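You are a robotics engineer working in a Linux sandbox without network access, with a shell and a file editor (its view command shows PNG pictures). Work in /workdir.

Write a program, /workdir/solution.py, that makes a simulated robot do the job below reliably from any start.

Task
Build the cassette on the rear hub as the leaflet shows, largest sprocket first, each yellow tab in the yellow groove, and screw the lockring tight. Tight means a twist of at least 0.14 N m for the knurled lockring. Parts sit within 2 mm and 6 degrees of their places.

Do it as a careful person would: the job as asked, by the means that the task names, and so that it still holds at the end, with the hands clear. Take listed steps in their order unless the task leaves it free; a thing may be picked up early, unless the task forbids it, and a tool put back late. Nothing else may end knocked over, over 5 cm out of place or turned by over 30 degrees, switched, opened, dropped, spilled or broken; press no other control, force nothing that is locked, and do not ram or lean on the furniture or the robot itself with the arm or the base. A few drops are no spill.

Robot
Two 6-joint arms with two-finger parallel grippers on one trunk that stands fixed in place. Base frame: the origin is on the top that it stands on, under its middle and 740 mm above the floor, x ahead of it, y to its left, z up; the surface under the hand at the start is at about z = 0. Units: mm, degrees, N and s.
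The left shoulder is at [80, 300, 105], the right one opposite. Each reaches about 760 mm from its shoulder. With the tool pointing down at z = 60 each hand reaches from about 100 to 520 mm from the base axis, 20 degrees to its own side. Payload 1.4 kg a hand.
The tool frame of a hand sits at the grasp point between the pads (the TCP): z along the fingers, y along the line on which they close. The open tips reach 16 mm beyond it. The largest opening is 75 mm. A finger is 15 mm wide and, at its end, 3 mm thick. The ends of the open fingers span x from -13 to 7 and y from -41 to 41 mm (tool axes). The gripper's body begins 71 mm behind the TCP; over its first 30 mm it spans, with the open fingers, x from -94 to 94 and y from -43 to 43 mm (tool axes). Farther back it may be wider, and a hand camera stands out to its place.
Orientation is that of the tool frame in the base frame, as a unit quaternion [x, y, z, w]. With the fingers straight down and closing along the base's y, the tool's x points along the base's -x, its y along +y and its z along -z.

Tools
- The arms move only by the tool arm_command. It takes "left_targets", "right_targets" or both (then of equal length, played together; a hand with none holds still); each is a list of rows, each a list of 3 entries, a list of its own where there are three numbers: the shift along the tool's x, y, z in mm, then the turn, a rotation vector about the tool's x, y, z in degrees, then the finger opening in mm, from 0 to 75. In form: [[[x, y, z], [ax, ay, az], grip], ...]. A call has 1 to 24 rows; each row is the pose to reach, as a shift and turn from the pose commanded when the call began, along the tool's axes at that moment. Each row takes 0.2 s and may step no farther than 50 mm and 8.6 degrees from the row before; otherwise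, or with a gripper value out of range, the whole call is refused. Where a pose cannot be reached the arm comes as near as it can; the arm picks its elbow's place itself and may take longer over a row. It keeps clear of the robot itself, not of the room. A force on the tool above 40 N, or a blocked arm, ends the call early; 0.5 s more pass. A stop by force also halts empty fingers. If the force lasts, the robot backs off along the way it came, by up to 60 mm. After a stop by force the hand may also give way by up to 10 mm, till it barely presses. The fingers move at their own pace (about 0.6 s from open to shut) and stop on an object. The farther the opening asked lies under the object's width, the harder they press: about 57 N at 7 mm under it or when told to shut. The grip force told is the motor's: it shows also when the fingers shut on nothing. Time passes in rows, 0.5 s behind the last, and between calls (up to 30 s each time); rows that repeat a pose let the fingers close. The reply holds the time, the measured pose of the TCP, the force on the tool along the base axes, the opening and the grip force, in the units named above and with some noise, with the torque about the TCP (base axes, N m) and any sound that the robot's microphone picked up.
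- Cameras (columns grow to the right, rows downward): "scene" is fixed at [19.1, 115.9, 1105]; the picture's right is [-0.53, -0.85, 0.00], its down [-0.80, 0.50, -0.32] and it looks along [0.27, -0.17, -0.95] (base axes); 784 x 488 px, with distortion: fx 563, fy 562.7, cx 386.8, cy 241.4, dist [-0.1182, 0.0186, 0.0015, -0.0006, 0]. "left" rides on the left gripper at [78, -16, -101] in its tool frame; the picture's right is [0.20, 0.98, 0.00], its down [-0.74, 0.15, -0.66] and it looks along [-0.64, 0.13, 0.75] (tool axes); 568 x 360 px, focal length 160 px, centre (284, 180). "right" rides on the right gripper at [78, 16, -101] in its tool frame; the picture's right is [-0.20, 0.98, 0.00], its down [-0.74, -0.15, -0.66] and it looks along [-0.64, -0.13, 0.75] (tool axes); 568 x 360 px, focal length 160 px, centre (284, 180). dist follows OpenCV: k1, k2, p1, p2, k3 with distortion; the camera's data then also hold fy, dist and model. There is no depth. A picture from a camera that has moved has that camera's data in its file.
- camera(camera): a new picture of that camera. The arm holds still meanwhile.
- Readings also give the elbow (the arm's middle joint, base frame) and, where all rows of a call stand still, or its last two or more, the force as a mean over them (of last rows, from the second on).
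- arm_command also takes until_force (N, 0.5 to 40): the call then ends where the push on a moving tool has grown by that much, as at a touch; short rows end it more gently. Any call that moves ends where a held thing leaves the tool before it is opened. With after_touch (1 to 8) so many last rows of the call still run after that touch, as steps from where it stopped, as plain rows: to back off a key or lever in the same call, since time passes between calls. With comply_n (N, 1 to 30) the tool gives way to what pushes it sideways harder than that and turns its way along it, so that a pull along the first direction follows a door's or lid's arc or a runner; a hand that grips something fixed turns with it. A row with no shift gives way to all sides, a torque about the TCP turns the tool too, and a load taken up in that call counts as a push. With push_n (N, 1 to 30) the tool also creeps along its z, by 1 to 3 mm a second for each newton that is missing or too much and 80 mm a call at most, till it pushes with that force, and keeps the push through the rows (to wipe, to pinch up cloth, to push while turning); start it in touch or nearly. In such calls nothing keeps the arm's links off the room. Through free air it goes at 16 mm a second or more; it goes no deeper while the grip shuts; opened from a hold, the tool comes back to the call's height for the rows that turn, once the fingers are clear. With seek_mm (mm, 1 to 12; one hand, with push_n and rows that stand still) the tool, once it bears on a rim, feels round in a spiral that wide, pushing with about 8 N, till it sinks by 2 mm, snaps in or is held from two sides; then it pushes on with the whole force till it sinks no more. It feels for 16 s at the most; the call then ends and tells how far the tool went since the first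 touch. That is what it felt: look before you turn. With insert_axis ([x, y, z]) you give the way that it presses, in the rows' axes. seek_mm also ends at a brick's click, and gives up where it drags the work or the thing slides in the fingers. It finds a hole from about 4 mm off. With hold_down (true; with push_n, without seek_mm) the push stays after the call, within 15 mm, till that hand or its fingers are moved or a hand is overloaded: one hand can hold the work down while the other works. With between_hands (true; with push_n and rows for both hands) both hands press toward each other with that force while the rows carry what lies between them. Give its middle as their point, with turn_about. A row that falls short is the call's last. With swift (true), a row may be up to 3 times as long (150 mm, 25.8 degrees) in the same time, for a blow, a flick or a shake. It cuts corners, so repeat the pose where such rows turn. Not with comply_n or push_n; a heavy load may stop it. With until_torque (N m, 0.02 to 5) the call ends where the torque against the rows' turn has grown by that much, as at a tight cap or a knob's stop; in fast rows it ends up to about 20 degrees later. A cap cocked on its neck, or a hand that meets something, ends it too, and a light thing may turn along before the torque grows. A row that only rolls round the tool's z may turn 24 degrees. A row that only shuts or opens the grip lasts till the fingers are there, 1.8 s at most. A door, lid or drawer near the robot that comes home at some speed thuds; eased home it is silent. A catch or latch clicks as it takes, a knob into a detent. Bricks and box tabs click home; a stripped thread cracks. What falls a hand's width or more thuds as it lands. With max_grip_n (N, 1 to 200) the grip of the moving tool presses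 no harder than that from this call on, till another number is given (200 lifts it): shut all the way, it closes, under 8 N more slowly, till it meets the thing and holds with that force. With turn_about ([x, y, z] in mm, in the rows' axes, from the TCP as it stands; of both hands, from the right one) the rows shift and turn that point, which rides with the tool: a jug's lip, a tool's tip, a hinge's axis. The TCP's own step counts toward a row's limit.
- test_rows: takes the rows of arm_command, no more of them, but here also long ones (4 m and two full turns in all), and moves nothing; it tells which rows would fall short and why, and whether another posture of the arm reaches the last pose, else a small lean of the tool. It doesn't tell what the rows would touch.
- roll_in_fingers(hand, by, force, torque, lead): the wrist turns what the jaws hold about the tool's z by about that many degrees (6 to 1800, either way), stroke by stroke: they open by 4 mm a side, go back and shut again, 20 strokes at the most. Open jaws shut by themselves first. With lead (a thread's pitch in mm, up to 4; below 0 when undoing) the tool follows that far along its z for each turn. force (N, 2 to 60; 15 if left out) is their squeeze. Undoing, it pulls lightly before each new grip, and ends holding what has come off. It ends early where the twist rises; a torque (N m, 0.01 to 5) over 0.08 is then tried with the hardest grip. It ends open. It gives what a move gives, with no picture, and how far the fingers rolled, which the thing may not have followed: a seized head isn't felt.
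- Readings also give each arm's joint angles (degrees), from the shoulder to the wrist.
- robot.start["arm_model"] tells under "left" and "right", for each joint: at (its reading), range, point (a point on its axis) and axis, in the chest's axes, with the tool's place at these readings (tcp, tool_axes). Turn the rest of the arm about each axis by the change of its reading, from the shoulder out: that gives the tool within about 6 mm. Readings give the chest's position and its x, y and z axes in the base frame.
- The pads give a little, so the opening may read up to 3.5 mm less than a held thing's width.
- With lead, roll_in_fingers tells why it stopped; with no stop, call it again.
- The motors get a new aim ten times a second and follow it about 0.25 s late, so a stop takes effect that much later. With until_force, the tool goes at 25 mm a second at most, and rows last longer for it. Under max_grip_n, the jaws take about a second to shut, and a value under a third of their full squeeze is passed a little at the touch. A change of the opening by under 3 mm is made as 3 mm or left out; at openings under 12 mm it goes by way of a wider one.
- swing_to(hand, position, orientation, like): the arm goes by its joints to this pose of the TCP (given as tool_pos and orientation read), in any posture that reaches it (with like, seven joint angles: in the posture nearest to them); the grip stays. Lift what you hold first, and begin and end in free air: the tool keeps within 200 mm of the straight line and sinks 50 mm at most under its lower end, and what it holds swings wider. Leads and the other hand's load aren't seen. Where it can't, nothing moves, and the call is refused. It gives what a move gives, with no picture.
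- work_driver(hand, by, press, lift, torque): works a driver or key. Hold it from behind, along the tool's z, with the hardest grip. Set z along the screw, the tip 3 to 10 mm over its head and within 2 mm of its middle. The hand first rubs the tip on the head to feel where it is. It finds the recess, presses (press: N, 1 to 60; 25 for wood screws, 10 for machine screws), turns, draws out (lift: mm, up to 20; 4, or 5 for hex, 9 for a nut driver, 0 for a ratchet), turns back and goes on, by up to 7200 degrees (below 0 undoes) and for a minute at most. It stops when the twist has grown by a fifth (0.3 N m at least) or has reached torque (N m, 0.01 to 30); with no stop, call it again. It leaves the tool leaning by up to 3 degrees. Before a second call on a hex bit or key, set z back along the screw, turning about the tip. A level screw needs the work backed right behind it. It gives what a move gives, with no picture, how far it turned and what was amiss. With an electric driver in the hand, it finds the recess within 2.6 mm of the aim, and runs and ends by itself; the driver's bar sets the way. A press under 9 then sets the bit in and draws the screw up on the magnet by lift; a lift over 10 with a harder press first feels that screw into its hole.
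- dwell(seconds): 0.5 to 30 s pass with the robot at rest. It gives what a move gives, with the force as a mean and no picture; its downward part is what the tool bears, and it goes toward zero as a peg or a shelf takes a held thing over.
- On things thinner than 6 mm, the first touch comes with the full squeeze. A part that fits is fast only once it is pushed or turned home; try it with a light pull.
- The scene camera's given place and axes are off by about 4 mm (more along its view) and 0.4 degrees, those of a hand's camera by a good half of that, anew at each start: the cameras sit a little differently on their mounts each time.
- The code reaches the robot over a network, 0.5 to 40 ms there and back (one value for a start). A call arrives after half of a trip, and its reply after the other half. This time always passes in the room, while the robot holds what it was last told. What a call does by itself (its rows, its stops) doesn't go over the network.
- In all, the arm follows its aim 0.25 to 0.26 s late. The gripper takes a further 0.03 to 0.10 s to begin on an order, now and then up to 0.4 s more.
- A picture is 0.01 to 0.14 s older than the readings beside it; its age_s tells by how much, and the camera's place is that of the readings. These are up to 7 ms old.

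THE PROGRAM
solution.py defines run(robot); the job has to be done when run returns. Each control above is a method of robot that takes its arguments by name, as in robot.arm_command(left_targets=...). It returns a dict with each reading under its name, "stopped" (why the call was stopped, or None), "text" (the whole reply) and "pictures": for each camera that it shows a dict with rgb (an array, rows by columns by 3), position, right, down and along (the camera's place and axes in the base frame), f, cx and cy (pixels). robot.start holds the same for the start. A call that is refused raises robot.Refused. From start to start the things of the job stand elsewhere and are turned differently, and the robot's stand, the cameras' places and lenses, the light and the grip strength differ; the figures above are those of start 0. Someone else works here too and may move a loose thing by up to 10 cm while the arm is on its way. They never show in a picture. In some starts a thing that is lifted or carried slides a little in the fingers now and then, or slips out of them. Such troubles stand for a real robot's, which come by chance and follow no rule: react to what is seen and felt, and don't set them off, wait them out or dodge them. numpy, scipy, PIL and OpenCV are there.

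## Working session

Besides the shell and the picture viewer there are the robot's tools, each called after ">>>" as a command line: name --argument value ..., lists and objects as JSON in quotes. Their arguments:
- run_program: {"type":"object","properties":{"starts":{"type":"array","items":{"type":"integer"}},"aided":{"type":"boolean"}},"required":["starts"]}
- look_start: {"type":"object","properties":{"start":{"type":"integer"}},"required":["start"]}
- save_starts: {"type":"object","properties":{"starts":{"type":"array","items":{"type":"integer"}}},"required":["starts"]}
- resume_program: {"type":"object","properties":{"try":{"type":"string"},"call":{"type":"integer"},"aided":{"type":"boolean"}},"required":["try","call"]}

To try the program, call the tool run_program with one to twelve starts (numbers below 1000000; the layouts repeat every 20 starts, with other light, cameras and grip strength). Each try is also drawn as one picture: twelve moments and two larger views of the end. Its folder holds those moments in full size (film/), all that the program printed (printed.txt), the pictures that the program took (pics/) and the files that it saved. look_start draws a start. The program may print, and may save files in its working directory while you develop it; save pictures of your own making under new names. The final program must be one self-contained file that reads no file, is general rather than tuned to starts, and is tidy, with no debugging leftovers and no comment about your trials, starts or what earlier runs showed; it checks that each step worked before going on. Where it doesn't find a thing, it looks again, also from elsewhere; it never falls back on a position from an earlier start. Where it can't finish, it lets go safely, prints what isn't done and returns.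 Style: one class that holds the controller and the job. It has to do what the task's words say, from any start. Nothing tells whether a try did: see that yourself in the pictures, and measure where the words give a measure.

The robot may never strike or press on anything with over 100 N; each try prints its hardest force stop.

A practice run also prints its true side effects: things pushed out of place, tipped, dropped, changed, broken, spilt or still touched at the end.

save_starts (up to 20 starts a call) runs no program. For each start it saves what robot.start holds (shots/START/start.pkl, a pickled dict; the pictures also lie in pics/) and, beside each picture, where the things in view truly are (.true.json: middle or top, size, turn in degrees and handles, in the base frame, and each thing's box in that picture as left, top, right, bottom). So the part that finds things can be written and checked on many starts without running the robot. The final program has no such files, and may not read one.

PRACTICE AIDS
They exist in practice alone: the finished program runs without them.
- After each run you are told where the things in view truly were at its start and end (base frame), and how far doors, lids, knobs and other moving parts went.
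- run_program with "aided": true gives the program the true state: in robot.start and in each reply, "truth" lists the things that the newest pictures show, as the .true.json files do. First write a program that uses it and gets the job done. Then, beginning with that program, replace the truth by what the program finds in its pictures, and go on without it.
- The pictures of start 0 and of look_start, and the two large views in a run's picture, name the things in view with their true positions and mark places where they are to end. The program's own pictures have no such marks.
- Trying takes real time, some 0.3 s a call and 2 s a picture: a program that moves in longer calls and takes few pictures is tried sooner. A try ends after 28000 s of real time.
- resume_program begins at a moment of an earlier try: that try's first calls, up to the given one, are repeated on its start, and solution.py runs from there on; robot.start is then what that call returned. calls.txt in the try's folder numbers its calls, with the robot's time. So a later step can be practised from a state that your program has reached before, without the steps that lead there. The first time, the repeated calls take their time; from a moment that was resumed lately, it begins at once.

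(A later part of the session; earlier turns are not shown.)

```bash
cd /workdir && cat src/vis.py; cat src/dbg.py src/dev.py src/y2.py src/y14.py mk.sh final.sh
```

```text
"""Builds a cassette on a rear hub, largest sprocket first, and screws the lockring tight.

The hand cameras find the hub and the parts by fitting edge models to their pictures. Every fit also corrects the belief
of where the soft arms are. Each part is picked up, hooked onto the splines at a tilt and let down, and a picture has to
show it in its place before the next one is taken. The lockring is turned in strokes till it withstands the wrist.
Units are mm, degrees, N and N m; poses are 4 x 4 matrices.
"""
from itertools import product

import cv2
import numpy as np
from numpy.linalg import inv, norm
from scipy.spatial.transform import Rotation


class Bag:
    """A record with named fields that equals only itself."""

    def __init__(self, **fields):
        vars(self).update(fields)


# Poses.


def rvec(M):
    return np.degrees(Rotation.from_matrix(M[:3, :3]).as_rotvec())


def pose(x=0, y=0, z=0, ax=0, ay=0, az=0):
    """The pose with this place and rotation vector."""
    M = np.eye(4)
    M[:3, :3], M[:3, 3] = cv2.Rodrigues(np.radians(np.array([ax, ay, az], float)))[0], (x, y, z)
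    return M


def six(M):
    return np.r_[M[:3, 3], rvec(M)]


def apply(M, P):
    return np.asarray(P) @ M[:3, :3].T + M[:3, 3]


def gap(goal, M):
    """From M to the goal: shift and turn along the base's axes."""
    return np.r_[goal[:3, 3] - M[:3, 3], rvec(goal @ inv(M))]


def nudged(M, step):
    return pose(*M[:3, 3] + step[:3], *step[3:]) @ pose(0, 0, 0, *rvec(M))


def bearing(v):
    return np.degrees(np.arctan2(v[1], v[0]))


def yaw_of(M):
    return bearing([M[0, 0] + M[1, 1], M[1, 0] - M[0, 1]])


def tilt_of(M):
    return np.degrees(np.arccos(np.clip(M[2, 2], -1, 1)))


def wrap(a, period=360):
    return (a + period / 2) % period - period / 2


def spread(*sigmas):
    """The covariance of independent errors."""
    return np.diag(np.square(np.array(sigmas, float)))


# Edge models. A row holds a point, its outward normal, its tangent, the height of the wall under it,
# weights on log RGB that give more inside the edge than outside, and a weight on mere brightness steps.
# A part's origin is the middle of its top face, with x towards its yellow tab. "rest" is the height of that
# face while the part waits, and "probes" are pairs of radii on and off the thing's colour.

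METAL, YELLOW, RED, BLUE = (-1, 0, 1, .5), (.5, .5, -1, 0), (1, -1, 0, 0), (-1, 0, 1, 0)
DARK, LIGHT = (-.33, -.33, -.33, 0), (.33, .33, .33, 0)


def arc(r, angles, colour=DARK, x=0, z=0, out=1, wall=0):
    a = np.radians(angles)
    N = np.c_[np.cos(a), np.sin(a), 0 * a]
    return np.c_[N * r + [x, 0, z], out * N, np.cross([0, 0, 1], N), np.tile([wall, *colour], (len(a), 1))]


def circle(r, n, colour=DARK, **more):
    return arc(r, np.arange(n) * 360 / n, colour, **more)


def line(a, b, n, normal, colour, wall=0):
    a, b = np.array(a, float), np.array(b, float)
    P = a + (b - a) * ((np.arange(n) + .5) / n)[:, None]
    return np.c_[P, np.tile([*normal, *(b - a) / norm(b - a), wall, *colour], (n, 1))]


def moved(M, model):
    R = M[:3, :3].T
    return np.c_[apply(M, model[:, :3]), model[:, 3:6] @ R, model[:, 6:9] @ R, model[:, 9:]]


def sprocket(teeth, thick):
    """Its edges are the notches and tips of its teeth, the splines of its bore, its holes and its tab."""
    pitch = 6.4 / np.sin(np.pi / teeth)
    notch = arc(4, [115, 148, 180, 212, 245], METAL, x=pitch, out=-1, wall=1.8)
    rows = [moved(pose(az=90 + k * 360 / teeth), notch) for k in range(teeth)]
    rows += [moved(pose(az=90 + 180 / teeth), circle(pitch + 2.3, teeth, METAL, wall=1.8))]
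    rows += [arc(r, np.r_[first:330:40] + a, METAL, out=-1, wall=1.8)
             for r, first in ((16.1, 40), (17.4, 60)) for a in (-4, 4)]
    if teeth >= 20:
        hole = circle(min(5.2, pitch - 36.3), 10, METAL, x=pitch - 13.3, out=-1, wall=1.8)
        rows += [moved(pose(az=a), hole) for a in range(30, 360, 60)]
    rows += [moved(pose(az=9 * s), line((17, 0, 0), (min(26, pitch - 5), 0, 0), 5, (0, s, 0), YELLOW)) for s in (-1, 1)]
    return Bag(name=f'{teeth}-tooth sprocket', kind='sprocket', radius=pitch + 2, thick=thick, rest=16 + thick,
               edges=np.vstack(rows), colour=METAL, probes=[(pitch - 5.5, pitch + 4.5), (19.5, 12)])


def spacer():
    edges = np.vstack([circle(20.25, 60, RED, wall=2.5), circle(17.7, 60, RED, out=-1, wall=2.5)])
    return Bag(name='spacer', kind='spacer', radius=20.25, thick=2.5, rest=18.5, edges=edges, colour=RED,
               probes=[(19, 24), (19, 14)])


def lockring():
    edges = np.vstack([circle(19.2, 72, BLUE, wall=6.5), circle(8.6, 24, BLUE, out=-1, wall=6.5)])
    return Bag(name='lockring', kind='lockring', radius=19.2, thick=6.5, rest=20.7, edges=edges, colour=(-.4, 0, .4, 0),
               probes=[(15, 25), (15, 25), (14, 3)])


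def hub():
    """Its edges are its foot plate and its yellow groove. The origin is the top of the splines, x faces the groove."""
    side = line((59.75, -56, -121.3), (59.75, 56, -121.3), 24, (1, 0, 0), BLUE, wall=8.7)
    rows = [moved(pose(az=a), side) for a in (90, 180, 270)] + [side[[0, 1, 2, -3, -2, -1]]]
    rows += [line((15.8, 3.9 * s, -35), (15.8, 3.9 * s, -1), 12, (0, s, 0), YELLOW) for s in (-1, 1)]
    rows += [line((r, -2.8, z), (r, 2.8, z), 8, (0, 0, s), YELLOW) for r, z, s in ((15, .3, 1), (15.8, -36.6, -1))]
    return Bag(name='hub', kind='hub', radius=85, thick=121.3, rest=140.8, edges=np.vstack(rows),
               colour=(-.4, .1, .3, 0), probes=[(54, 88), (45, 88)])


def finger_corners(width, side):
    """The corners of a finger's outline, in the tool."""
    corners = (6.2, 0, 15), (-5.6, 0, 14.3), (-36.4, 0, -28.4), (7.4, 2.2, 14.5), (8.9, 6.3, -14.5), (9.8, 21.6, -53.9)
    return (np.array(corners) + [0, width / 2, 0]) * [1, side, 1]


def finger_edges(width):
    rows = []
    for s in (-1, 1):
        near, far, back, outer, knee, root = finger_corners(width, s)
        rows += [line(near, far, 4, (0, -s, 0), DARK), line(far, back, 16, (0, -s, 0), DARK),
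                 line(near, outer, 2, (1, 0, 1), DARK), line(outer, knee, 10, (0, s, 0), DARK),
                 line(knee, root, 14, (0, s, 0), DARK)]
    return np.vstack(rows)


# Pictures.


def sharpened(image):
    """The picture with the edges of a blurred camera steepened to those of a sharp one."""
    detail = image - cv2.GaussianBlur(image, (0, 0), 1.3)
    for amount in np.arange(0, 3, .4):
        sharp = (image + amount * detail).clip(0, 255)
        fine, coarse = (np.hypot(*np.gradient(cv2.GaussianBlur(sharp.mean(2), (0, 0), s))) for s in (.5, 1.5))
        edges = (coarse > np.percentile(coarse, 97)) & (coarse >= .97 * cv2.dilate(coarse, np.ones((3, 3))))
        if np.median(cv2.dilate(fine, np.ones((2, 2)))[edges] / coarse[edges]) > 2.1:
            break
    return sharp


def make_view(picture):
    """A picture with its camera; "free" marks the pixels that the hand and its load leave free."""
    image = sharpened(picture['rgb'].astype(np.float32))
    axes = np.array([picture['right'], picture['down'], picture['along']], float).T
    return Bag(image=image, log=np.log(cv2.GaussianBlur(image, (0, 0), .6) + 12),
               free=np.ones(image.shape[:2], np.float32), f=picture['f'],
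               c=np.array([picture['cx'], picture['cy']]) - .5, pose=pose(*picture['position'], *rvec(axes)))


def project(view, P):
    return P[..., :2] / np.maximum(P[..., 2:], 1) * view.f + view.c


def sample(image, uv, how=cv2.INTER_LINEAR):
    uv = uv.clip(-9999, 9999).astype(np.float32)
    return cv2.remap(image, uv[..., 0], uv[..., 1], how)


def patch(view, points, margin):
    """The part of the picture that these points (camera frame) span, widened or narrowed by a margin."""
    mask = np.zeros(view.free.shape, np.uint8)
    hull = cv2.convexHull(project(view, points).clip(-3000, 3000).round().astype(np.int32))
    cv2.fillConvexPoly(mask, hull, 1)
    return cv2.polylines(mask, [hull], True, int(margin > 0), 2 * abs(margin)) > 0


def outline(view, M, model):
    """The model's visible edge points, their pixels and their normals in the picture."""
    P = model[:, :3].copy()
    P[:, 2] -= model[:, 9] * (((inv(M)[:3, 3] - P) * model[:, 3:6]).sum(1) > 0)
    uv = project(view, apply(M, P))
    t = project(view, apply(M, P + .1 * model[:, 6:9])) - uv
    n = np.c_[t[:, 1], -t[:, 0]] / (norm(t, axis=1)[:, None] + 1e-12)
    n *= np.sign(((project(view, apply(M, P + .1 * model[:, 3:6])) - uv) * n).sum(1))[:, None]
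    return P, uv, n


def contrast_of(step, model):
    """How much a step in log RGB across each edge looks like that edge."""
    brightness = model[..., 13] * abs(step.mean(-1)) - (model[..., 13] == 0) - .03
    return np.maximum((step * model[..., 10:13]).sum(-1), brightness)


def score(view, Ms, model, reach=1.3):
    """For each pose: the share of the unhidden edges that show their contrast."""
    P, _, n = outline(view, Ms[0], model)
    uv = project(view, P @ Ms[:, :3, :3].transpose(0, 2, 1) + Ms[:, None, :3, 3])
    inner, outer = uv - reach * n, uv + reach * n
    contrast = contrast_of(sample(view.log, inner) - sample(view.log, outer), model)
    free = sample(view.free, inner) * sample(view.free, outer) > .99
    return ((4 * contrast).clip(-1, 1) * free).sum(1) / np.maximum(free.sum(1), .35 * len(model))


def refine(view, M, model, guess, cov):
    """Pull the pose M (camera frame) onto the picture's edges; cov tells how far from the guess it may lie.
    A seventh unknown is the fraction of a pixel by which all outlines look swollen."""
    prior, swell = np.diag([0.] * 6 + [6]), 0
    prior[:6, :6] = inv(cov)
    for r in (3, 2, 1.5, 1.2, 1.2):
        P, uv, n = outline(view, M, model)
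        s = np.arange(-r - 1, r + 1.01, .25)
        along = uv[:, None] + (s + swell)[None, :, None] * n[:, None]
        tone, colour = sample(view.log, along), sample(view.image, along, cv2.INTER_CUBIC)
        contrast = contrast_of(tone[:, :-8] - tone[:, 8:], model[:, None])
        slope, s = norm(colour[:, 2:-6] - colour[:, 6:-2], axis=2), s[4:-4]
        merit = contrast.clip(0, .3) * (np.sqrt(slope) if r < 2.5 else 1) * np.exp(-.5 * (s / (1.5 * r)) ** 2)
        k = merit.argmax(1)
        away = abs(s - s[k][:, None])
        peak = np.maximum(merit - .6 * merit.max(1)[:, None], 0) * (away < 1.3) + 1e-9 * (away == 0)
        found = uv + (peak @ s / peak.sum(1) + swell)[:, None] * n
        trust = (contrast[np.arange(len(k)), k] / .2).clip(0, 1) ** 2 * (k > 0) * (k < len(s) - 1)
        trust *= sample(view.free, along).min(1) > .99
        for _ in range(3):
            C = apply(M, P)
            depth, nf = np.maximum(C[:, 2:], 1), n * view.f
            miss = ((project(view, C) - found) * n).sum(1) + swell
            grad = np.c_[nf, -(nf * C[:, :2] / depth).sum(1)] / depth @ M[:3, :3]
            J = np.c_[grad, np.radians(np.cross(P, grad)), np.ones(len(P))]
            w = 2 * trust / (1 + (3 * miss / r) ** 2)
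            H = J.T @ (J * w[:, None]) + prior
            x = -np.linalg.solve(H, J.T @ (w * miss) + prior @ np.r_[six(inv(guess) @ M), swell])
            M, swell = M @ pose(*x[:6]), swell + x[6]
    step = six(inv(guess) @ M)
    return Bag(M=M, cov=inv(H)[:6, :6], step=step, surprise=step @ prior[:6, :6] @ step,
               score=score(view, M[None], model)[0])


def search(view, guess, model, cov):
    """The best fit of the model near the guess (camera frame)."""
    pixels = np.sqrt(np.trace(cov[:3, :3]) + np.trace(cov[3:, 3:]) / 4) * view.f / norm(guess[:3, 3])
    if pixels < 1.2:
        return refine(view, guess, model, guess, cov)
    random, x, count = np.random.default_rng(0), np.zeros((1, 6)), int(np.clip(40 * pixels ** 2, 200, 5000))
    for scale, n, reach in ((1.3, count, 2.2), (.3, count // 3, 1.6)):
        parents = x[random.integers(len(x), size=n)]
        x = np.vstack([x, parents + scale * random.normal(size=(n, 6)) @ np.linalg.cholesky(cov).T])
        steps = np.tile(np.eye(4), (len(x), 1, 1))
        steps[:, :3, :3], steps[:, :3, 3] = Rotation.from_rotvec(x[:, 3:], degrees=True).as_matrix(), x[:, :3]
        x = x[np.argsort(-score(view, guess @ steps, model[::1 + len(model) // 130], reach))[:8]]
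    fits = [refine(view, guess @ pose(*step), model, guess, cov) for step in x[:3]]
    return max(fits, key=lambda fit: fit.score - fit.surprise / 150)


def best_of(fits):
    return max(fits, key=lambda fit: fit.score)


def tab_angle(view, M):
    """At which angle the sprocket at M (camera frame) shows its yellow tab, or None."""
    uv = project(view, apply(M, [circle(r, 180)[:, :3] for r in (18.3, 19.3)]))
    yellow = sample(view.log, uv).mean(0) @ YELLOW[:3]
    free = sample(view.free, uv).min(0) > .99
    yellow = np.where(free, yellow - np.median(yellow[free]), np.nan) if free.any() else free * np.nan
    bump = np.nan_to_num(sum(np.roll(yellow, k) * (1 if abs(k) < 5 else -.6) for k in range(-10, 11)) / 9)
    return wrap(2 * bump.argmax()) if bump.max() > .2 else None


def candidates(view, thing, count, far):
    """Level poses, nearer than x = far, where the picture shows a round patch of the thing's size and colour."""
    cell, height, sight = 1.5, min(thing.rest, 20), 600 if thing.kind == 'hub' else 330
    X, Y = np.meshgrid(np.arange(40, 640, cell), view.pose[1, 3] + np.arange(-400, 400, cell), indexing='ij')
    P = apply(inv(view.pose), np.dstack([X, Y, X * 0 + height]))
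    uv = project(view, P)
    tint = sample(view.log, uv) @ np.float32(thing.colour[:3])
    free = (sample(view.free, uv) > .99) & (P[..., 2] > 20) & (norm(P, axis=2) < sight)
    total, known = np.zeros_like(tint), np.zeros_like(tint)
    for radii, way in product(thing.probes, circle(1, 20)[:, :2]):
        inner, outer = (tuple(-(r * way / cell).round().astype(int)) for r in radii)
        both = np.roll(free, inner, (0, 1)) & np.roll(free, outer, (0, 1))
        total += (4 * (np.roll(tint, inner, (0, 1)) - np.roll(tint, outer, (0, 1)))).clip(-1, 1) * both
        known += both
    merit, poses = cv2.GaussianBlur(total / np.maximum(known, 15 * len(thing.probes)), (0, 0), .7) * (X < far), []
    while len(poses) < count and merit.max() > .3:
        k = np.unravel_index(merit.argmax(), merit.shape)
        merit[np.hypot(X - X[k], Y - Y[k]) < 25] = 0
        poses.append(pose(X[k], Y[k], thing.rest))
    return poses


def fallen(view, thing, M):
    """Poses along the line of sight to M in which the part lies on the table or on the board, flat or propped up."""
    eye, height = view.pose[:3, 3], min(thing.rest - BOARD, thing.thick * (2 if thing.kind == 'lockring' else 1))
    for floor, tilt, a in [(0, 0, 0), (BOARD, 0, 0), *product([BOARD], (7, 14, 21), range(0, 360, 45))]:
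        z = floor + height + thing.radius * np.sin(np.radians(tilt))
        yield pose(*eye + (M[:3, 3] - eye) * (z - eye[2]) / (M[2, 3] - eye[2]), az=a) @ pose(ay=tilt) @ pose(az=-a)


def identify_hub(view, thing, M):
    """Fit the hub's square plate at a candidate's place. The groove, or an earlier look, tells which side is which."""
    plate, groove = thing.edges[thing.edges[:, 10] < 0], thing.edges[thing.edges[:, 10] > 0]
    guess, grid = inv(view.pose) @ M, product(range(-12, 13, 6), range(-12, 13, 6), range(0, 90, 4))
    guess = max((guess @ pose(x, y, az=a) for x, y, a in grid), key=lambda T: score(view, T[None], plate, 3)[0])
    guess = search(view, guess @ pose(z=-121), moved(pose(z=121), plate), spread(4, 4, 6, 3, 3, 3)).M @ pose(z=121)
    if thing.last is not None:
        turn = 90 * round(yaw_of(inv(view.pose @ guess) @ thing.last) / 90)
        return search(view, guess @ pose(az=turn), plate, spread(3, 3, 3, 1, 1, 1))
    fits = [search(view, guess @ pose(az=a), thing.edges, spread(3, 3, 3, 1, 1, 1)) for a in range(0, 360, 90)]
    for fit in fits:
        marks = [score(view, fit.M[None], rows)[0] + .1 for rows in (groove, groove[:12], groove[12:24])]
        fit.score = min(fit.score, *marks) * (abs(bearing(inv(fit.M)[:3, 3])) < 80)
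    return best_of(fits)


def identify(view, thing, M, loose):
    """Fit the thing at a candidate's place; the score is low unless its outline and its yellow mark agree too."""
    if thing.kind == 'hub':
        return identify_hub(view, thing, M)
    guess = inv(view.pose) @ M
    if thing.kind == 'sprocket':
        guess = guess @ pose(az=tab_angle(view, guess) or 0)
    ray = np.r_[inv(guess)[:3, 3], 0, 0, 0]
    fit = search(view, guess, thing.edges, spread(2, 2, loose, loose, loose, 2.5) + 1e-4 * np.outer(ray, ray))
    fit.score = min(fit.score, score(view, fit.M[None], thing.edges[:len(thing.edges) // 2], 1)[0])
    if thing.kind == 'sprocket':
        angle = tab_angle(view, fit.M)
        fit.score *= angle is not None and abs(angle) < 6
    else:
        fit.score -= .12  # a plain ring fits more easily than teeth do
    return fit
import pickle, json, glob, time
np.set_printoptions(suppress=True,linewidth=200,precision=2)
def draw(v,M,mod,sc=4,pad=40,gamma=1,im=None):
    im=cv2.resize((255*(v.image/255)**gamma).astype(np.uint8),None,fx=sc,fy=sc,interpolation=cv2.INTER_CUBIC)
    u0=outline(v,M,mod)[1]; fr=sample(v.free,u0[None])[0]>.99; uv=(u0+.5)*sc-.5
    for u,f in zip(uv.clip(-9999,9999),fr): cv2.circle(im,tuple(int(round(k)) for k in u),1,(255,0,255) if f else (0,120,255),-1)
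    a=np.maximum(uv.min(0).astype(int)-pad,0); b=np.maximum(uv.max(0).astype(int)+pad,a+10)
    return im[a[1]:b[1],a[0]:b[0]]
def mont(ims,cols,out='tmp/a.png'):
    H=max(i.shape[0] for i in ims);W=max(i.shape[1] for i in ims)
    ims=[cv2.copyMakeBorder(i,0,H-i.shape[0],0,W-i.shape[1],0) for i in ims]
    while len(ims)%cols: ims.append(ims[0]*0)
    cv2.imwrite(out,np.vstack([np.hstack(ims[i:i+cols]) for i in range(0,len(ims),cols)])[:,:,::-1])
def picfile(p):
    d=json.load(open(p[:-4]+'.json')); d['rgb']=cv2.imread(p)[:,:,::-1].copy(); return d
NAME={28:'twenty eight',26:'twenty six',24:'twenty four',22:'twenty two',20:'twenty tooth',18:'eighteen',16:'sixteen',14:'fourteen',12:'twelve'}
def truename(t): return NAME[int(t.name[:2])] if t.kind=='sprocket' else dict(spacer='cassette spacer',lockring='knurled',hub='rear hub')[t.kind]
def logview(e):
    im=sharpened(e['rgb'].astype(np.float32))
    return Bag(image=im,log=np.log(cv2.GaussianBlur(im,(0,0),.6)+12),free=e['free'].astype(np.float32),f=159.7,c=np.array([283.5,179.5]),pose=e['pose'])
def model(n): return sprocket(int(n[:2]),4.3 if n[:2]=='12' else 1.8) if n[0].isdigit() else spacer() if n=='spacer' else lockring() if n=='lockring' else hub()

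CAP_CALLS=1400
class Counted:
    def __init__(s,r,n=0): s.r=r; s.n=n; s.start=r.start; s.Refused=r.Refused; s.last=r.start; s.truth={}; s.calls=[]
    def __getattr__(s,k):
        f=getattr(s.r,k)
        def g(**kw):
            s.n+=1
            if s.n>CAP_CALLS: raise RuntimeError('too many calls')
            r=f(**kw)
            if k not in('camera','test_rows'):
                s.last=r
                if 'out of reach' in r['text']: print('  SHORT',s.n,[l for l in r['text'].split('\n') if 'out of reach' in l][0][50:200])
                if r['stopped']: print(' STOP',s.n,r['stopped'].split('): ')[-1][:34],end=';')
            t=r.get('truth')
            if t: s.truth=t
            return r
        return g
def flat(x): return ' '.join('%.1f'%v for v in np.ravel(x))
class Dev(Cassette):
    verbose=0; mute=('start','down','test')
    def __init__(s,robot):
        s.log=[]; s.moves=[]; s.fits=[]; super().__init__(robot)
    def true(s,t):
        T=s.robot.truth; T=T.get('things',[]) if isinstance(T,dict) else T
        T=[x for x in T if x['name'].startswith(truename(t))]
        if t.kind=='spacer' or t.kind=='lockring': T=sorted(T,key=lambda x:-x['centre'][2])[:1]
        return [(x['centre'],x['yaw'],x['tilt']) for x in T]
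    def command(s,arm,aims,**o):
        q=arm.motors; r=super().command(arm,aims,**o); s.moves.append((s.robot.n,arm.side,q,np.array(aims),arm.motors,arm.width,s.robot.last[arm.side+'_ft_force'],np.array(s.robot.last[arm.side+'_wrist_torque']))); return r
    def note(s,what,a,*m):
        n=s.robot.n
        if what=='picture':
            s.fits=[]; v=m[0]
            s.log.append(dict(n=n,tag='',side=a.side,rgb=v.image.astype(np.uint8),free=v.free>.5,pose0=v.pose,q=a.q,motors=a.motors,offset0=a.offset,mount=a.mount,width=a.width,truth=s.robot.truth,fits=s.fits))
        elif what=='looked':
            s.log[-1].update(pose=m[0].pose,offset=a.offset,held=a.held and a.held.name,hold=a.held and a.hold,things=[(t.name,t.M) for t in s.things],stack=[(t.name,t.seat) for t in s.stack],doubt=np.sqrt(np.diag(s.doubt)))
            if s.verbose: print('  look',n,len(s.log)-1,a.side[0],flat(gap(m[0].pose,s.log[-1]['pose0'])),'|',*['%s %.2f/%.0f'%(k[:3],f['score'],f['surprise']) for k,f in s.fits])
        elif what=='fit': s.fits.append((a.name,{k:v for k,v in vars(m[0]).items()}))
        elif what=='held':
            s.fits.append(('held',vars(m[0]))); s.fits.append(('slid',vars(m[1])))
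        elif what=='candidate':
            if s.verbose>1 and m[1].score>.45: print('   cand',a.name[:3],flat(m[0][:2,3]),'%.2f %.2f'%(m[1].score,m[2]))
        elif what=='plan':
            p=m[0]; print('#%d'%n,a.name[:2],'%s%d,%d'%(p.arm.side[0],round(180-tilt_of(p.grip)),p.way[1])+' rescue'*(not p.direct),end=';'); s.save('%d'%n)
        elif what=='salvage':
            p=m[0]; print('#%d'%n,a.name[:2],'salvage',p.arm.side[0],'slope',p.slope,'home',flat(p.home[:2,3]),'take',flat((a.M@p.grip)[:3,2]),'true',s.near(a),end=';'); s.save('%d'%n)
        elif what=='askew':
            print(' askew %.2f'%m[0],flat(six(inv(s.hub.M)@m[1])),'t%.0f'%tilt_of(m[1]),'hub',flat(s.hub.M[:3,3]),s.true(a),end=';')
        elif what=='gripped':
            p=m[0]; s.log[-1]['tag']='grip '+a.name[:3]; print(' g %.1f p%.1f'%(p.arm.width-p.width,m[1]),end=';')
        elif what=='released':
            s.log[-1]['tag']='rel '+a.name[:3]; t=s.true(a); want=140.8+a.seat-(a.thick/2 if a.kind!='lockring' else 5.85)
            print(' bare'*m[1]+' rel',len(s.log)-1,'%.2f %.1f'%(m[0].score,m[0].step[2]),'' if t and abs(t[0][0][2]-want)<1.2 else 'TRUE %s want %.1f'%(t,want))
        elif what=='spotted':
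            if a.last is not None: print(' spotted',len(s.log)-1,flat(a.M[:3,3]-a.M[:3,2]*a.thick/2),'y%.0f t%.0f'%(yaw_of(a.M)+90,tilt_of(a.M)),s.near(a),end=';')
        elif what=='stroke':
            if m[1] or s.verbose: print(' stroke',m[0],'z%.1f'%a.seat,'T%.2f'%m[1],s.true(a)[:1] if m[1]>.2 or s.verbose else '',end=';')
        elif what in s.mute: pass
        else: print(' '+what,*[flat(x) if isinstance(x,np.ndarray) else '%.2f'%x if isinstance(x,float) else x for x in (a,*m)],end=';')
    def near(s,t):
        T=s.robot.truth; T=T.get('things',[]) if isinstance(T,dict) else T
        T=sorted([x for x in T if x['name'].startswith(truename(t))],key=lambda x:norm(np.array(x['centre'])-t.M[:3,3]))[:1]
        return [(flat(x['centre']),x['yaw'],x['tilt']) for x in T]
    def check(s,a):
        t=s.true(a)
        if t and abs(t[0][0][2]-(140.8+a.seat-a.thick/2))>1.6: raise Trouble('not seated')
    def dump(s):
        for e in s.log:
            if e['rgb'].ndim==3: e['rgb']=cv2.imencode('.png',e['rgb'])[1]; e['free']=np.packbits(e['free'])
        pickle.dump(dict(log=s.log,moves=s.moves,arms=[{k:v for k,v in vars(a).items() if k!='held'} for a in s.arms]),open('log.pkl','wb'))
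    def save(s,tag):
        d={k:x for k,x in vars(s).items() if k not in('robot','log','moves','fits')}
        class P(pickle.Pickler):
            def persistent_id(_,o):
                if isinstance(o,Bag):
                    if id(o) not in ids: ids[id(o)]=len(bags); bags.append(o)
                    return ids[id(o)]
        ids={};bags=[]
        with open('ck_%s.pkl'%tag,'wb') as f:
            P(f).dump((d,s.robot.n)); k=0
            while k<len(bags): P(f).dump(vars(bags[k])); k+=1
def resume(robot,run,tag,start='*'):
    bags={}
    class U(pickle.Unpickler):
        def persistent_load(_,k): return bags.setdefault(k,Bag())
    with open(glob.glob('/workdir/runs/%03d_start%s/ck_%s.pkl'%(run,start,tag))[0],'rb') as f:
        d,n=U(f).load(); k=0
        while k<len(bags): vars(bags[k]).update(U(f).load()); k+=1
    c=Dev.__new__(Dev); vars(c).update(d); [vars(a).setdefault('astray',False) for a in c.arms]; c.robot=Counted(robot,n); c.log=[]; c.moves=[]; c.fits=[]; return c
def loadlog(run,start='*'):
    D=pickle.load(open(glob.glob('/workdir/runs/%03d_start%s/log.pkl'%(run,start))[0],'rb'))
    for e in D['log']: e['rgb']=cv2.imdecode(e['rgb'],1); e['free']=np.unpackbits(e['free']).reshape(360,568)
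    return D
import contextlib, sys, traceback
@contextlib.contextmanager
def logged():
    out=sys.stdout; f=sys.stdout=open('log.txt','w',buffering=1)
    try: yield
    except Trouble as e: print('TROUBLE',e)
    except Exception: traceback.print_exc(file=f)
    finally:
        sys.stdout=out; f.close(); print(open('log.txt').read()[-120:])
def run(robot):
    with logged():
        c=Dev(Counted(robot))
        try: c.build()
        finally: c.dump()
import os
CAP_CALLS=330
class Drop(Dev):
    def mount(s,plan):
        if not s.todo: return Dev.mount(s,plan)
        arm=plan.arm; part=plan.part; R=s.R
        s.bring(plan); t=R.choice([0,0,8]); far=R.random()<s.far; a=R.uniform(0,6.28); r=R.uniform(19,25) if far else R.uniform(3,7)
        s.go(arm,s.over(plan,r*np.cos(a),r*np.sin(a),10 if far else 4+t/5,t,R.normal()*3),step=4)
        M=s.tool(arm)@arm.hold; s.jaws(arm,arm.width+9); part.last=M; print('\nDROP far%d'%far,flat(M[:3,3]),end=';')
        if s.once: s.todo=0
        raise Trouble('dropped')
    def set_on(s,plan): return s.mount(plan) if s.todo else Dev.set_on(s,plan)
    def screw(s,ring): pass
def run(robot):
    k=int(os.getcwd().split('start')[-1]); first,drops,far=MODES[k]
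    with logged():
        c=Drop(Counted(robot)); c.R=np.random.default_rng(k); c.far=far; c.once=len(drops)>1
        try:
            c.find_hub(); c.scan(c.parts)
            sp=sorted([p for p in c.parts if p.kind=='spacer'],key=lambda p:p.M[1,3])
            for name in first+drops:
                p=sp[name] if name<7 else c.parts[-1] if name==9 else next(p for p in c.parts if p.name[:2]==str(name))
                c.todo=name in drops
                p.seat=THREAD_START if p.kind=='lockring' else (c.stack[-1].seat if c.stack else SHOULDER)+p.thick
                c.fit(p)
            print('DONE')
        finally: c.dump()
MODES={13:([28,0,26,1,24,2],[],0),0:([],[28],.3),2:([],[26],.5),5:([28,4],[22],.2),4:([24,4],[18],.2),1:([26,5],[20],.3),9:([28,4],[24],.7),
       6:([],[18],0),7:([22],[4,16,5,14],0),18:([],[3,12,9,14],0.2)}
cd /workdir; cat src/vis.py src/job.py src/dbg.py src/dev.py > tmp/lib3.py; cat tmp/lib3.py src/$1.py > solution.py; python -c "import ast;ast.parse(open('solution.py').read())"
cd /workdir; python - <<'PY'
import re
s=open('src/vis.py').read()+open('src/job.py').read()
s=s[:s.index('\n    def note(self')]
s=re.sub(r'(?m)^ *self\.note\(.*\n','',s)
s=s.replace('self.parts[len(self.stack):]','self.parts')
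s+='\n\ndef run(robot):\n    Cassette(robot).build()\n'
assert 'note' not in s
compile(s,'solution.py','exec'); open('solution.py','w').write(s)
PY
```

```bash
cd /workdir && ls old tmp runs | head -150 && diff old/job_056.py old/job_056b.py; nproc
```

```text
old:
final_057.py
job_048.py
job_050.py
job_053.py
job_054.py
job_055.py
job_056.py
job_056b.py
src1
vis_053.py
vis_054.py
vis_056.py
vis_056b.py

runs:
002_start0
003_start3
004_start0
005_start0
006_start0
007_start0
008_start0
009_start0
010_start0
011_start0
012_start0
013_start0
014_start0
015_start0
016_start0
017_start0
018_start0
019_start0
020_start0
021_start0
022_start0
023_start0
024_start0
024_start2
025_start2
026_start2
027_start2
028_start2
029_start2
030_start2
031_start0
031_start2
032_start2
033_start2
034_start2
035_start0
035_start2
036_start0
036_start2
037_start0
038_start0
038_start2
039_start2
040_start1
040_start3
040_start5
041_start1
041_start3
041_start5
042_start1
042_start3
042_start5
043_start1
043_start3
043_start4
043_start6
044_start4
045_start4
046_start4
047_start4
048_start4
049_start4
050_start0
050_start1
050_start13
050_start18
050_start2
050_start5
050_start6
050_start9
051_start18
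052_start18
053_start0
053_start1
053_start10
053_start13
053_start18
053_start2
053_start3
053_start4
053_start5
053_start6
053_start8
053_start9
054_start100
054_start101
054_start102
054_start103
054_start104
054_start105
054_start106
054_start107
054_start109
054_start111
054_start113
054_start118
055_start0
055_start1
055_start13
055_start18
055_start2
055_start4
055_start5
055_start6
055_start7
055_start9
056_start120
056_start121
056_start122
056_start123
056_start124
056_start125
056_start126
056_start129
056_start131
056_start133
056_start137
056_start138
057_start208
057_start209
057_start210
057_start211
057_start212
057_start213
057_start214
057_start215
057_start216
057_start217
057_start218
057_start219

tmp:
a.png
astdiff.py
132c132
<         self.loosen(arm, *.01 + .04 * travel + np.minimum(travel, [.15, 0, 0, 0, .15, .15]))
---
>         self.loosen(arm, *.01 + 1.2 * np.tanh(travel / 30) + np.minimum(travel, [.15, 0, 0, 0, .15, .15]))
288c288
<         if fit.score < least or fit.surprise > 40:
---
>         if fit.score < least or fit.surprise > 30:
319c319
<         """Fit these things one after another. If few agree with the first, which may be a tooth off, begin with another."""
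---
>         """Fit these things one after another. If they disagree, the first may be a tooth off or have been moved: begin with another."""
333,334c333,334
<             outcomes.append((sum(fit.score - fit.surprise / 100 for fit in fits.values()), [*fits], beliefs()))
<             if len(fits) > .6 * len(things):
---
>             outcomes.append((sum(fit.score - fit.surprise / 40 for fit in fits.values()), [*fits], beliefs()))
>             if sum(fit.surprise < 12 for fit in fits.values()) > .6 * len(things):
506c506
<             full = part.thick + (1.4 + lean / 50 if wide else 2.5 if part.thick < 4 else .5 if keyed else -.5)
---
>             full = part.thick + (1.3 + lean / 50 if wide else 2.5 if part.thick < 4 else .3 if keyed else -.5)
508c508,509
<             floor = part.rest - part.thick if part.kind == 'spacer' and abs(turn) > 40 else BOARD
---
>             along = abs(wrap(yaw + yaw_of(part.M) - yaw_of(self.hub.M), 180))
>             floor = part.rest - part.thick if part.kind == 'spacer' and along > 45 else BOARD
512a514
>             cost += (keyed and not wide) * max(0, along - 20) / 4  # the fingers may shut on the rails of its rest
575c577
<         arm, part, within = plan.arm, plan.part, .6 if plan.wide else 1
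---
>         arm, part, within = plan.arm, plan.part, .5 if plan.wide else 1
584c586
<             self.settle(arm, part.M, inv(plan.grip), (1.6, 1.6, within / 2, 1, 1, 2.5))
---
>             self.settle(arm, part.M, inv(plan.grip), (1.6, 1.6, .1 + .4 * within, 1, 1, 2.5))
904c906
<         except (Trouble, self.robot.Refused, np.linalg.LinAlgError) as trouble:
---
>         except (Trouble, self.robot.Refused, ValueError) as trouble:
2
```

```bash
cd /workdir && ls runs/057_start212 && cat runs/057_start212/printed.txt | cut -c1-150 | head -40; cat runs/057_start218/printed.txt | cut -c1-150 | head -24; cat tmp/p.py; head -5 runs/057_start212/calls.txt
```

```text
calls.txt
film
film.png
pics
printed.txt
solution.py
173 s: trouble with the 28-tooth sprocket: it did not go onto the splines.
285 s: the 28-tooth sprocket is in its place.
366 s: the spacer is in its place.
386 s: trouble with the 26-tooth sprocket: it has slid in the fingers.
447 s: the 26-tooth sprocket is in its place.
482 s: the spacer is in its place.
543 s: the 24-tooth sprocket is in its place.
579 s: the spacer is in its place.
615 s: the 22-tooth sprocket is in its place.
650 s: the spacer is in its place.
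866 s: trouble with the 20-tooth sprocket: the way was blocked.
896 s: trouble with the 20-tooth sprocket: it slipped out of the fingers.
911 s: trouble with the 20-tooth sprocket: it was not where it had been seen.
934 s: trouble with the 20-tooth sprocket: the way was blocked.
1008 s: the 20-tooth sprocket is in its place.
1044 s: the spacer is in its place.
1078 s: the 18-tooth sprocket is in its place.
1117 s: the spacer is in its place.
1179 s: the 16-tooth sprocket is in its place.
1219 s: the spacer is in its place.
1262 s: the 14-tooth sprocket is in its place.
1300 s: the 12-tooth sprocket is in its place.
1700 s: the lockring is in its place.
The cassette is built and the lockring is tight.
131 s: the 28-tooth sprocket is in its place.
169 s: the spacer is in its place.
225 s: the 26-tooth sprocket is in its place.
263 s: the spacer is in its place.
298 s: the 24-tooth sprocket is in its place.
328 s: the spacer is in its place.
383 s: the 22-tooth sprocket is in its place.
422 s: the spacer is in its place.
479 s: the 20-tooth sprocket is in its place.
519 s: the spacer is in its place.
806 s: trouble with the 18-tooth sprocket: it was not where it had been seen.
952 s: trouble with the 18-tooth sprocket: it was not found.
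1056 s: trouble with the 18-tooth sprocket: it was not where it had been seen.
1208 s: trouble with the 18-tooth sprocket: it was not found.
1351 s: trouble with the 18-tooth sprocket: it was not found.
1500 s: trouble with the 18-tooth sprocket: it was not found.
Not done: the 18-tooth sprocket and all that comes after it. The lockring is not tight.
# p.py run start t0 t1 [scale] [cols] [box]: the program's own pictures between two robot times
import sys,glob,json,cv2,numpy as np,re
run,st,t0,t1=int(sys.argv[1]),int(sys.argv[2]),float(sys.argv[3]),float(sys.argv[4]); sc=float(sys.argv[5]) if len(sys.argv)>5 else .6; cols=int(sys.argv[6]) if len(sys.argv)>6 else 4
box=[int(v) for v in sys.argv[7].split(',')] if len(sys.argv)>7 else [0,0,568,360]
d='runs/%03d_start%d/'%(run,st); C=[l.split() for l in open(d+'calls.txt')]; cam=[(int(c[0]),float(c[1])) for c in C if c[3]=='camera']
F=sorted([f for f in glob.glob(d+'pics/*.png') if '/000_' not in f],key=lambda f:int(f.split('/')[-1].split('_')[0])); assert len(F)==len(cam),(len(F),len(cam))
ims=[]
for f,(n,t) in zip(F,cam):
    if t0<=t<=t1 and (K:=globals().get("K",-1)+1)%int(__import__("os").environ.get("EVERY",1))==0:
        j=json.load(open(f[:-3]+'json')); im=cv2.resize(cv2.imread(f)[box[1]:box[3],box[0]:box[2]],None,fx=sc,fy=sc,interpolation=cv2.INTER_CUBIC if sc>1 else cv2.INTER_AREA)
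        cv2.putText(im,'%d %.0fs %s'%(n,t,f.split('/')[-1][:-4]),(3,14),0,.45,(0,255,255),1); ims.append(im); print(n,t,f.split('/')[-1],np.round(j['position']))
while len(ims)%cols: ims.append(ims[0]*0)
cv2.imwrite('tmp/a.png',np.vstack([np.hstack(ims[i:i+cols]) for i in range(0,len(ims),cols)]))
1 3.0 s arm_command
2 5.8 s arm_command
3 8.5 s arm_command
4 9.8 s arm_command
5 12.6 s arm_command
```

```bash
cd /workdir && grep -h "rel " runs/056_start*/log.txt | head -30 | cut -c1-330; grep -c "other\|tamp" runs/056_start*/log.txt; cat tmp/st.py | head -40
```

```text
#31 28 l32,20; g -1.3 p2.0; level -0.6 0.2 0.4 0.3 7.0; hooked -0.6 0.2 0.4 0.3 7.0 -0.3 p1.8; rel 15 0.81 -0.1 
#65 sp r14,40; g -1.4 p3.0; hooked 0.0 -0.3 -5.3 -0.3 0.7 -0.3 p3.4; rel 23 0.95 -0.6 
#103 26 r14,-60; g -1.1 p2.3; g -1.1 p0.4; g -1.1 p1.7; level 1.3 0.1 0.6 -0.2 7.4; level -0.4 0.2 1.7 0.4 6.9; hooked -0.4 0.2 1.7 0.4 6.9 -0.1 p1.7; rel 40 0.61 -0.0 
 other 0.46 0.1 -0.4 -29.5 -0.0 -0.1 0.2;#176 sp r14,40; g -1.2 p2.6; hooked -0.0 0.1 -5.7 -0.5 -0.1 -0.2 p2.8; rel 48 0.99 -0.8 
#202 24 r22,100; g -9.7 p-3.0; g -1.2 p1.2; g -1.2 p1.8; level -0.4 0.1 0.9 -1.6 6.8; level -6.7 -0.6 2.9 0.6 7.6; hooked -6.7 -0.6 2.9 0.6 7.6 0.7 p1.4; level -0.3 -0.0 1.2 0.2 6.5; hooked -0.3 -0.0 1.2 0.2 6.5 0.2 p1.5; rel 67 0.73 -0.1 
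#293 sp r14,40; g -1.4 p2.4; hooked 0.0 0.0 -4.9 -0.1 -0.5 0.0 p2.6; rel 75 0.99 -0.5 
#319 22 r14,-60; g -1.1 p1.8; level -0.3 0.2 0.9 -0.5 8.2; hooked -0.3 0.2 0.9 -0.5 8.2 -0.2 p2.3; rel 83 0.63 0.1 
 other 0.45 -0.0 0.1 -20.8 -0.1 -0.1 0.1;#350 sp r20,10; g -0.7 p2.4; hooked -0.1 -0.1 -4.9 -0.0 -0.3 -0.3 p2.5; rel 91 0.97 -0.6 
#378 20 r26,-20; g -1.6 p0.2; g -1.4 p1.5; level 1.5 0.0 0.3 1.9 6.4; level 0.4 0.3 0.1 -0.3 7.0; hooked 0.4 0.3 0.1 -0.3 7.0 0.1 p1.0; rel 104 0.87 0.0 
#446 sp r14,-20; g -1.4 p2.2; hooked 0.3 -0.1 -4.8 0.2 -0.1 0.0 p2.4; rel 112 0.87 -0.4 
#477 18 r14,-60; g -1.3 p1.7; level -0.2 -0.0 0.5 -0.0 7.4; hooked -0.2 -0.0 0.5 -0.0 7.4 -0.3 p1.6; rel 120 0.60 -0.3 
 other 0.49 0.0 -0.2 -12.7 -0.0 -0.5 0.3;#508 sp r14,-30; g -0.7 p2.3; hooked -0.2 0.2 -3.2 -0.2 0.1 -0.1 p2.5; rel 128 0.87 -0.7 
#539 16 r14,30; g -1.5 p2.6; level -0.1 -0.1 0.4 -0.1 6.6; hooked -0.2 0.1 -5.6 0.0 -0.4 -0.3 p2.6; rel 137 0.53 -0.2 
 other 0.41 -2.5 -4.6 -1.2 14.8 -4.3 13.4;#568 sp r14,30; g -0.7 p2.8; hooked -0.9 -0.0 -4.8 -0.1 -1.3 -0.0 p3.0; rel 145 0.77 -0.5 
#598 14 r14,20; g -2.2 p2.2; level 0.9 0.2 -1.4 0.3 5.9; level 0.5 0.6 0.6 -0.1 7.3; level -0.2 0.0 -2.8 -0.3 6.2; hooked 0.0 0.1 -4.4 -0.3 1.3 -0.2 p3.1; rel 156 0.56 -0.3 
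 other 0.44 1.2 -0.0 -1.4 -3.1 1.2 0.7;#633 12 r14,20; g -2.0 p-0.9; g -2.0 p0.0; level -0.2 0.4 -2.6 0.0 5.7; hooked -1.4 0.3 -3.0 -0.0 0.2 -0.4 p0.6; rel 169 0.67 -0.4 
#679 lo r14,0; g -1.6 p-0.3; rel 176 0.97 -0.5 TRUE [] want 149.8
#46 28 l16,20; g -1.2 p1.9; level -0.3 -0.1 0.7 0.1 7.1; hooked -0.3 -0.1 0.7 0.1 7.1 0.2 p1.7; rel 19 0.90 0.1 
#79 sp l16,-10; g -1.0 p2.1; hooked 0.2 -0.1 -9.7 0.1 0.2 -0.1 p2.1; rel 27 0.95 -0.2 
#108 26 r14,-20; g -1.0 p2.0; level -0.0 0.1 1.5 -0.0 6.9; hooked -0.0 0.1 1.5 -0.0 6.9 -0.2 p2.0; rel 35 0.74 0.1 
#143 sp l16,-40; g -1.3 p2.6; hooked -0.0 0.3 -6.6 0.0 1.7 0.0 p2.8; rel 43 0.97 -0.3 
#173 24 l16,20; g -1.1 p1.6; level 0.0 -0.1 0.3 -0.1 6.7; hooked 0.0 -0.1 0.3 -0.1 6.7 0.3 p1.4; rel 51 0.60 0.1 
 other 0.44 -0.1 0.2 -25.3 -0.1 -0.5 0.2;#216 sp r14,40; g -1.0 p2.7; hooked -0.4 -0.1 -8.8 0.0 -1.5 -0.1 p3.2; rel 59 0.93 -0.1 
#247 22 r14,-20; g -1.3 p1.9; level -0.0 0.4 1.3 -0.3 7.0; hooked -0.0 0.4 1.3 -0.3 7.0 -0.9 p1.8; rel 67 0.72 0.3 
#283 sp r20,10; g -1.0 p2.5; hooked -0.5 -0.1 -6.9 0.2 0.2 0.2 p2.6; rel 75 0.95 -0.5 
#309 20 l16,20; g -1.4 p1.7; level -0.1 -0.6 1.4 0.5 6.9; hooked -0.1 -0.6 1.4 0.5 6.9 0.4 p2.2; rel 83 0.63 0.0 
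 other 0.44 1.1 -1.7 -14.6 1.3 -1.6 -1.9;#349 sp r14,40; g -1.3 p2.8; hooked 0.7 -0.4 -6.4 0.4 5.6 0.4 p4.8; rel 91 0.90 -0.7 
#379 18 r14,60; g -1.2 p1.7; level -0.4 0.1 1.1 -0.1 7.5; hooked -0.4 0.1 1.1 -0.1 7.5 -0.6 p1.7; rel 99 0.61 0.5 
 other 0.50 0.5 -0.1 -10.2 3.9 -0.3 -1.4;#413 sp r14,30; g -1.0 p2.9; hooked 0.3 -0.2 -3.9 0.6 0.4 0.1 p3.3; rel 107 0.93 -0.5 
#445 16 l16,-20; g -2.4 p2.3; level 1.8 0.1 -0.4 -0.1 6.8; level -0.3 -0.1 -8.3 -0.1 5.6; hooked -0.4 -0.4 -8.8 -0.4 -0.2 0.2 p3.2; rel 117 0.48 -0.0 
runs/056_start120/log.txt:5
runs/056_start121/log.txt:4
runs/056_start122/log.txt:0
runs/056_start123/log.txt:0
runs/056_start124/log.txt:2
runs/056_start125/log.txt:4
runs/056_start126/log.txt:0
runs/056_start129/log.txt:3
runs/056_start131/log.txt:0
runs/056_start133/log.txt:0
runs/056_start137/log.txt:2
runs/056_start138/log.txt:2
import sys,time; sys.path.insert(0,'tmp')
from lib3 import *
def ck(run,start,n):
    class R: Refused=Exception; start=None
    c=resume(R(),run,str(n),start); c.allowed=lambda *p:True; c.log=[dict(tag='')]; return c
```

```bash
cd /workdir && python tmp/p.py 57 218 535 600 1.2 4 120,60,448,300 && cp tmp/a.png tmp/b.png && python tmp/p.py 57 212 665 730 1.2 4 120,60,448,300
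```

```text
413 538.3 459_right.png [232.  30. 269.]
416 540.9 462_right.png [230.  22. 254.]
425 552.6 471_right.png [243.  51. 240.]
427 555.8 474_right.png [239.  56. 239.]
430 559.3 477_right.png [224.  18. 257.]
438 569.6 485_right.png [239.  43. 244.]
440 572.8 487_right.png [245.  37. 251.]
443 575.9 490_right.png [248.  39. 268.]
447 582.7 494_right.png [224. -19. 306.]
451 591.0 499_right.png [ 295. -129.  299.]
519 672.7 569_left.png [277. 367.  88.]
523 680.6 573_left.png [302.  28. 232.]
526 683.0 576_left.png [301.  28. 222.]
535 694.0 585_left.png [320.  38. 214.]
537 697.4 587_left.png [324.  49. 201.]
540 700.5 591_left.png [303.  45. 206.]
549 711.9 600_left.png [320.  46. 201.]
552 715.2 603_left.png [328.  48. 220.]
557 728.4 608_right.png [272. -50. 313.]
```

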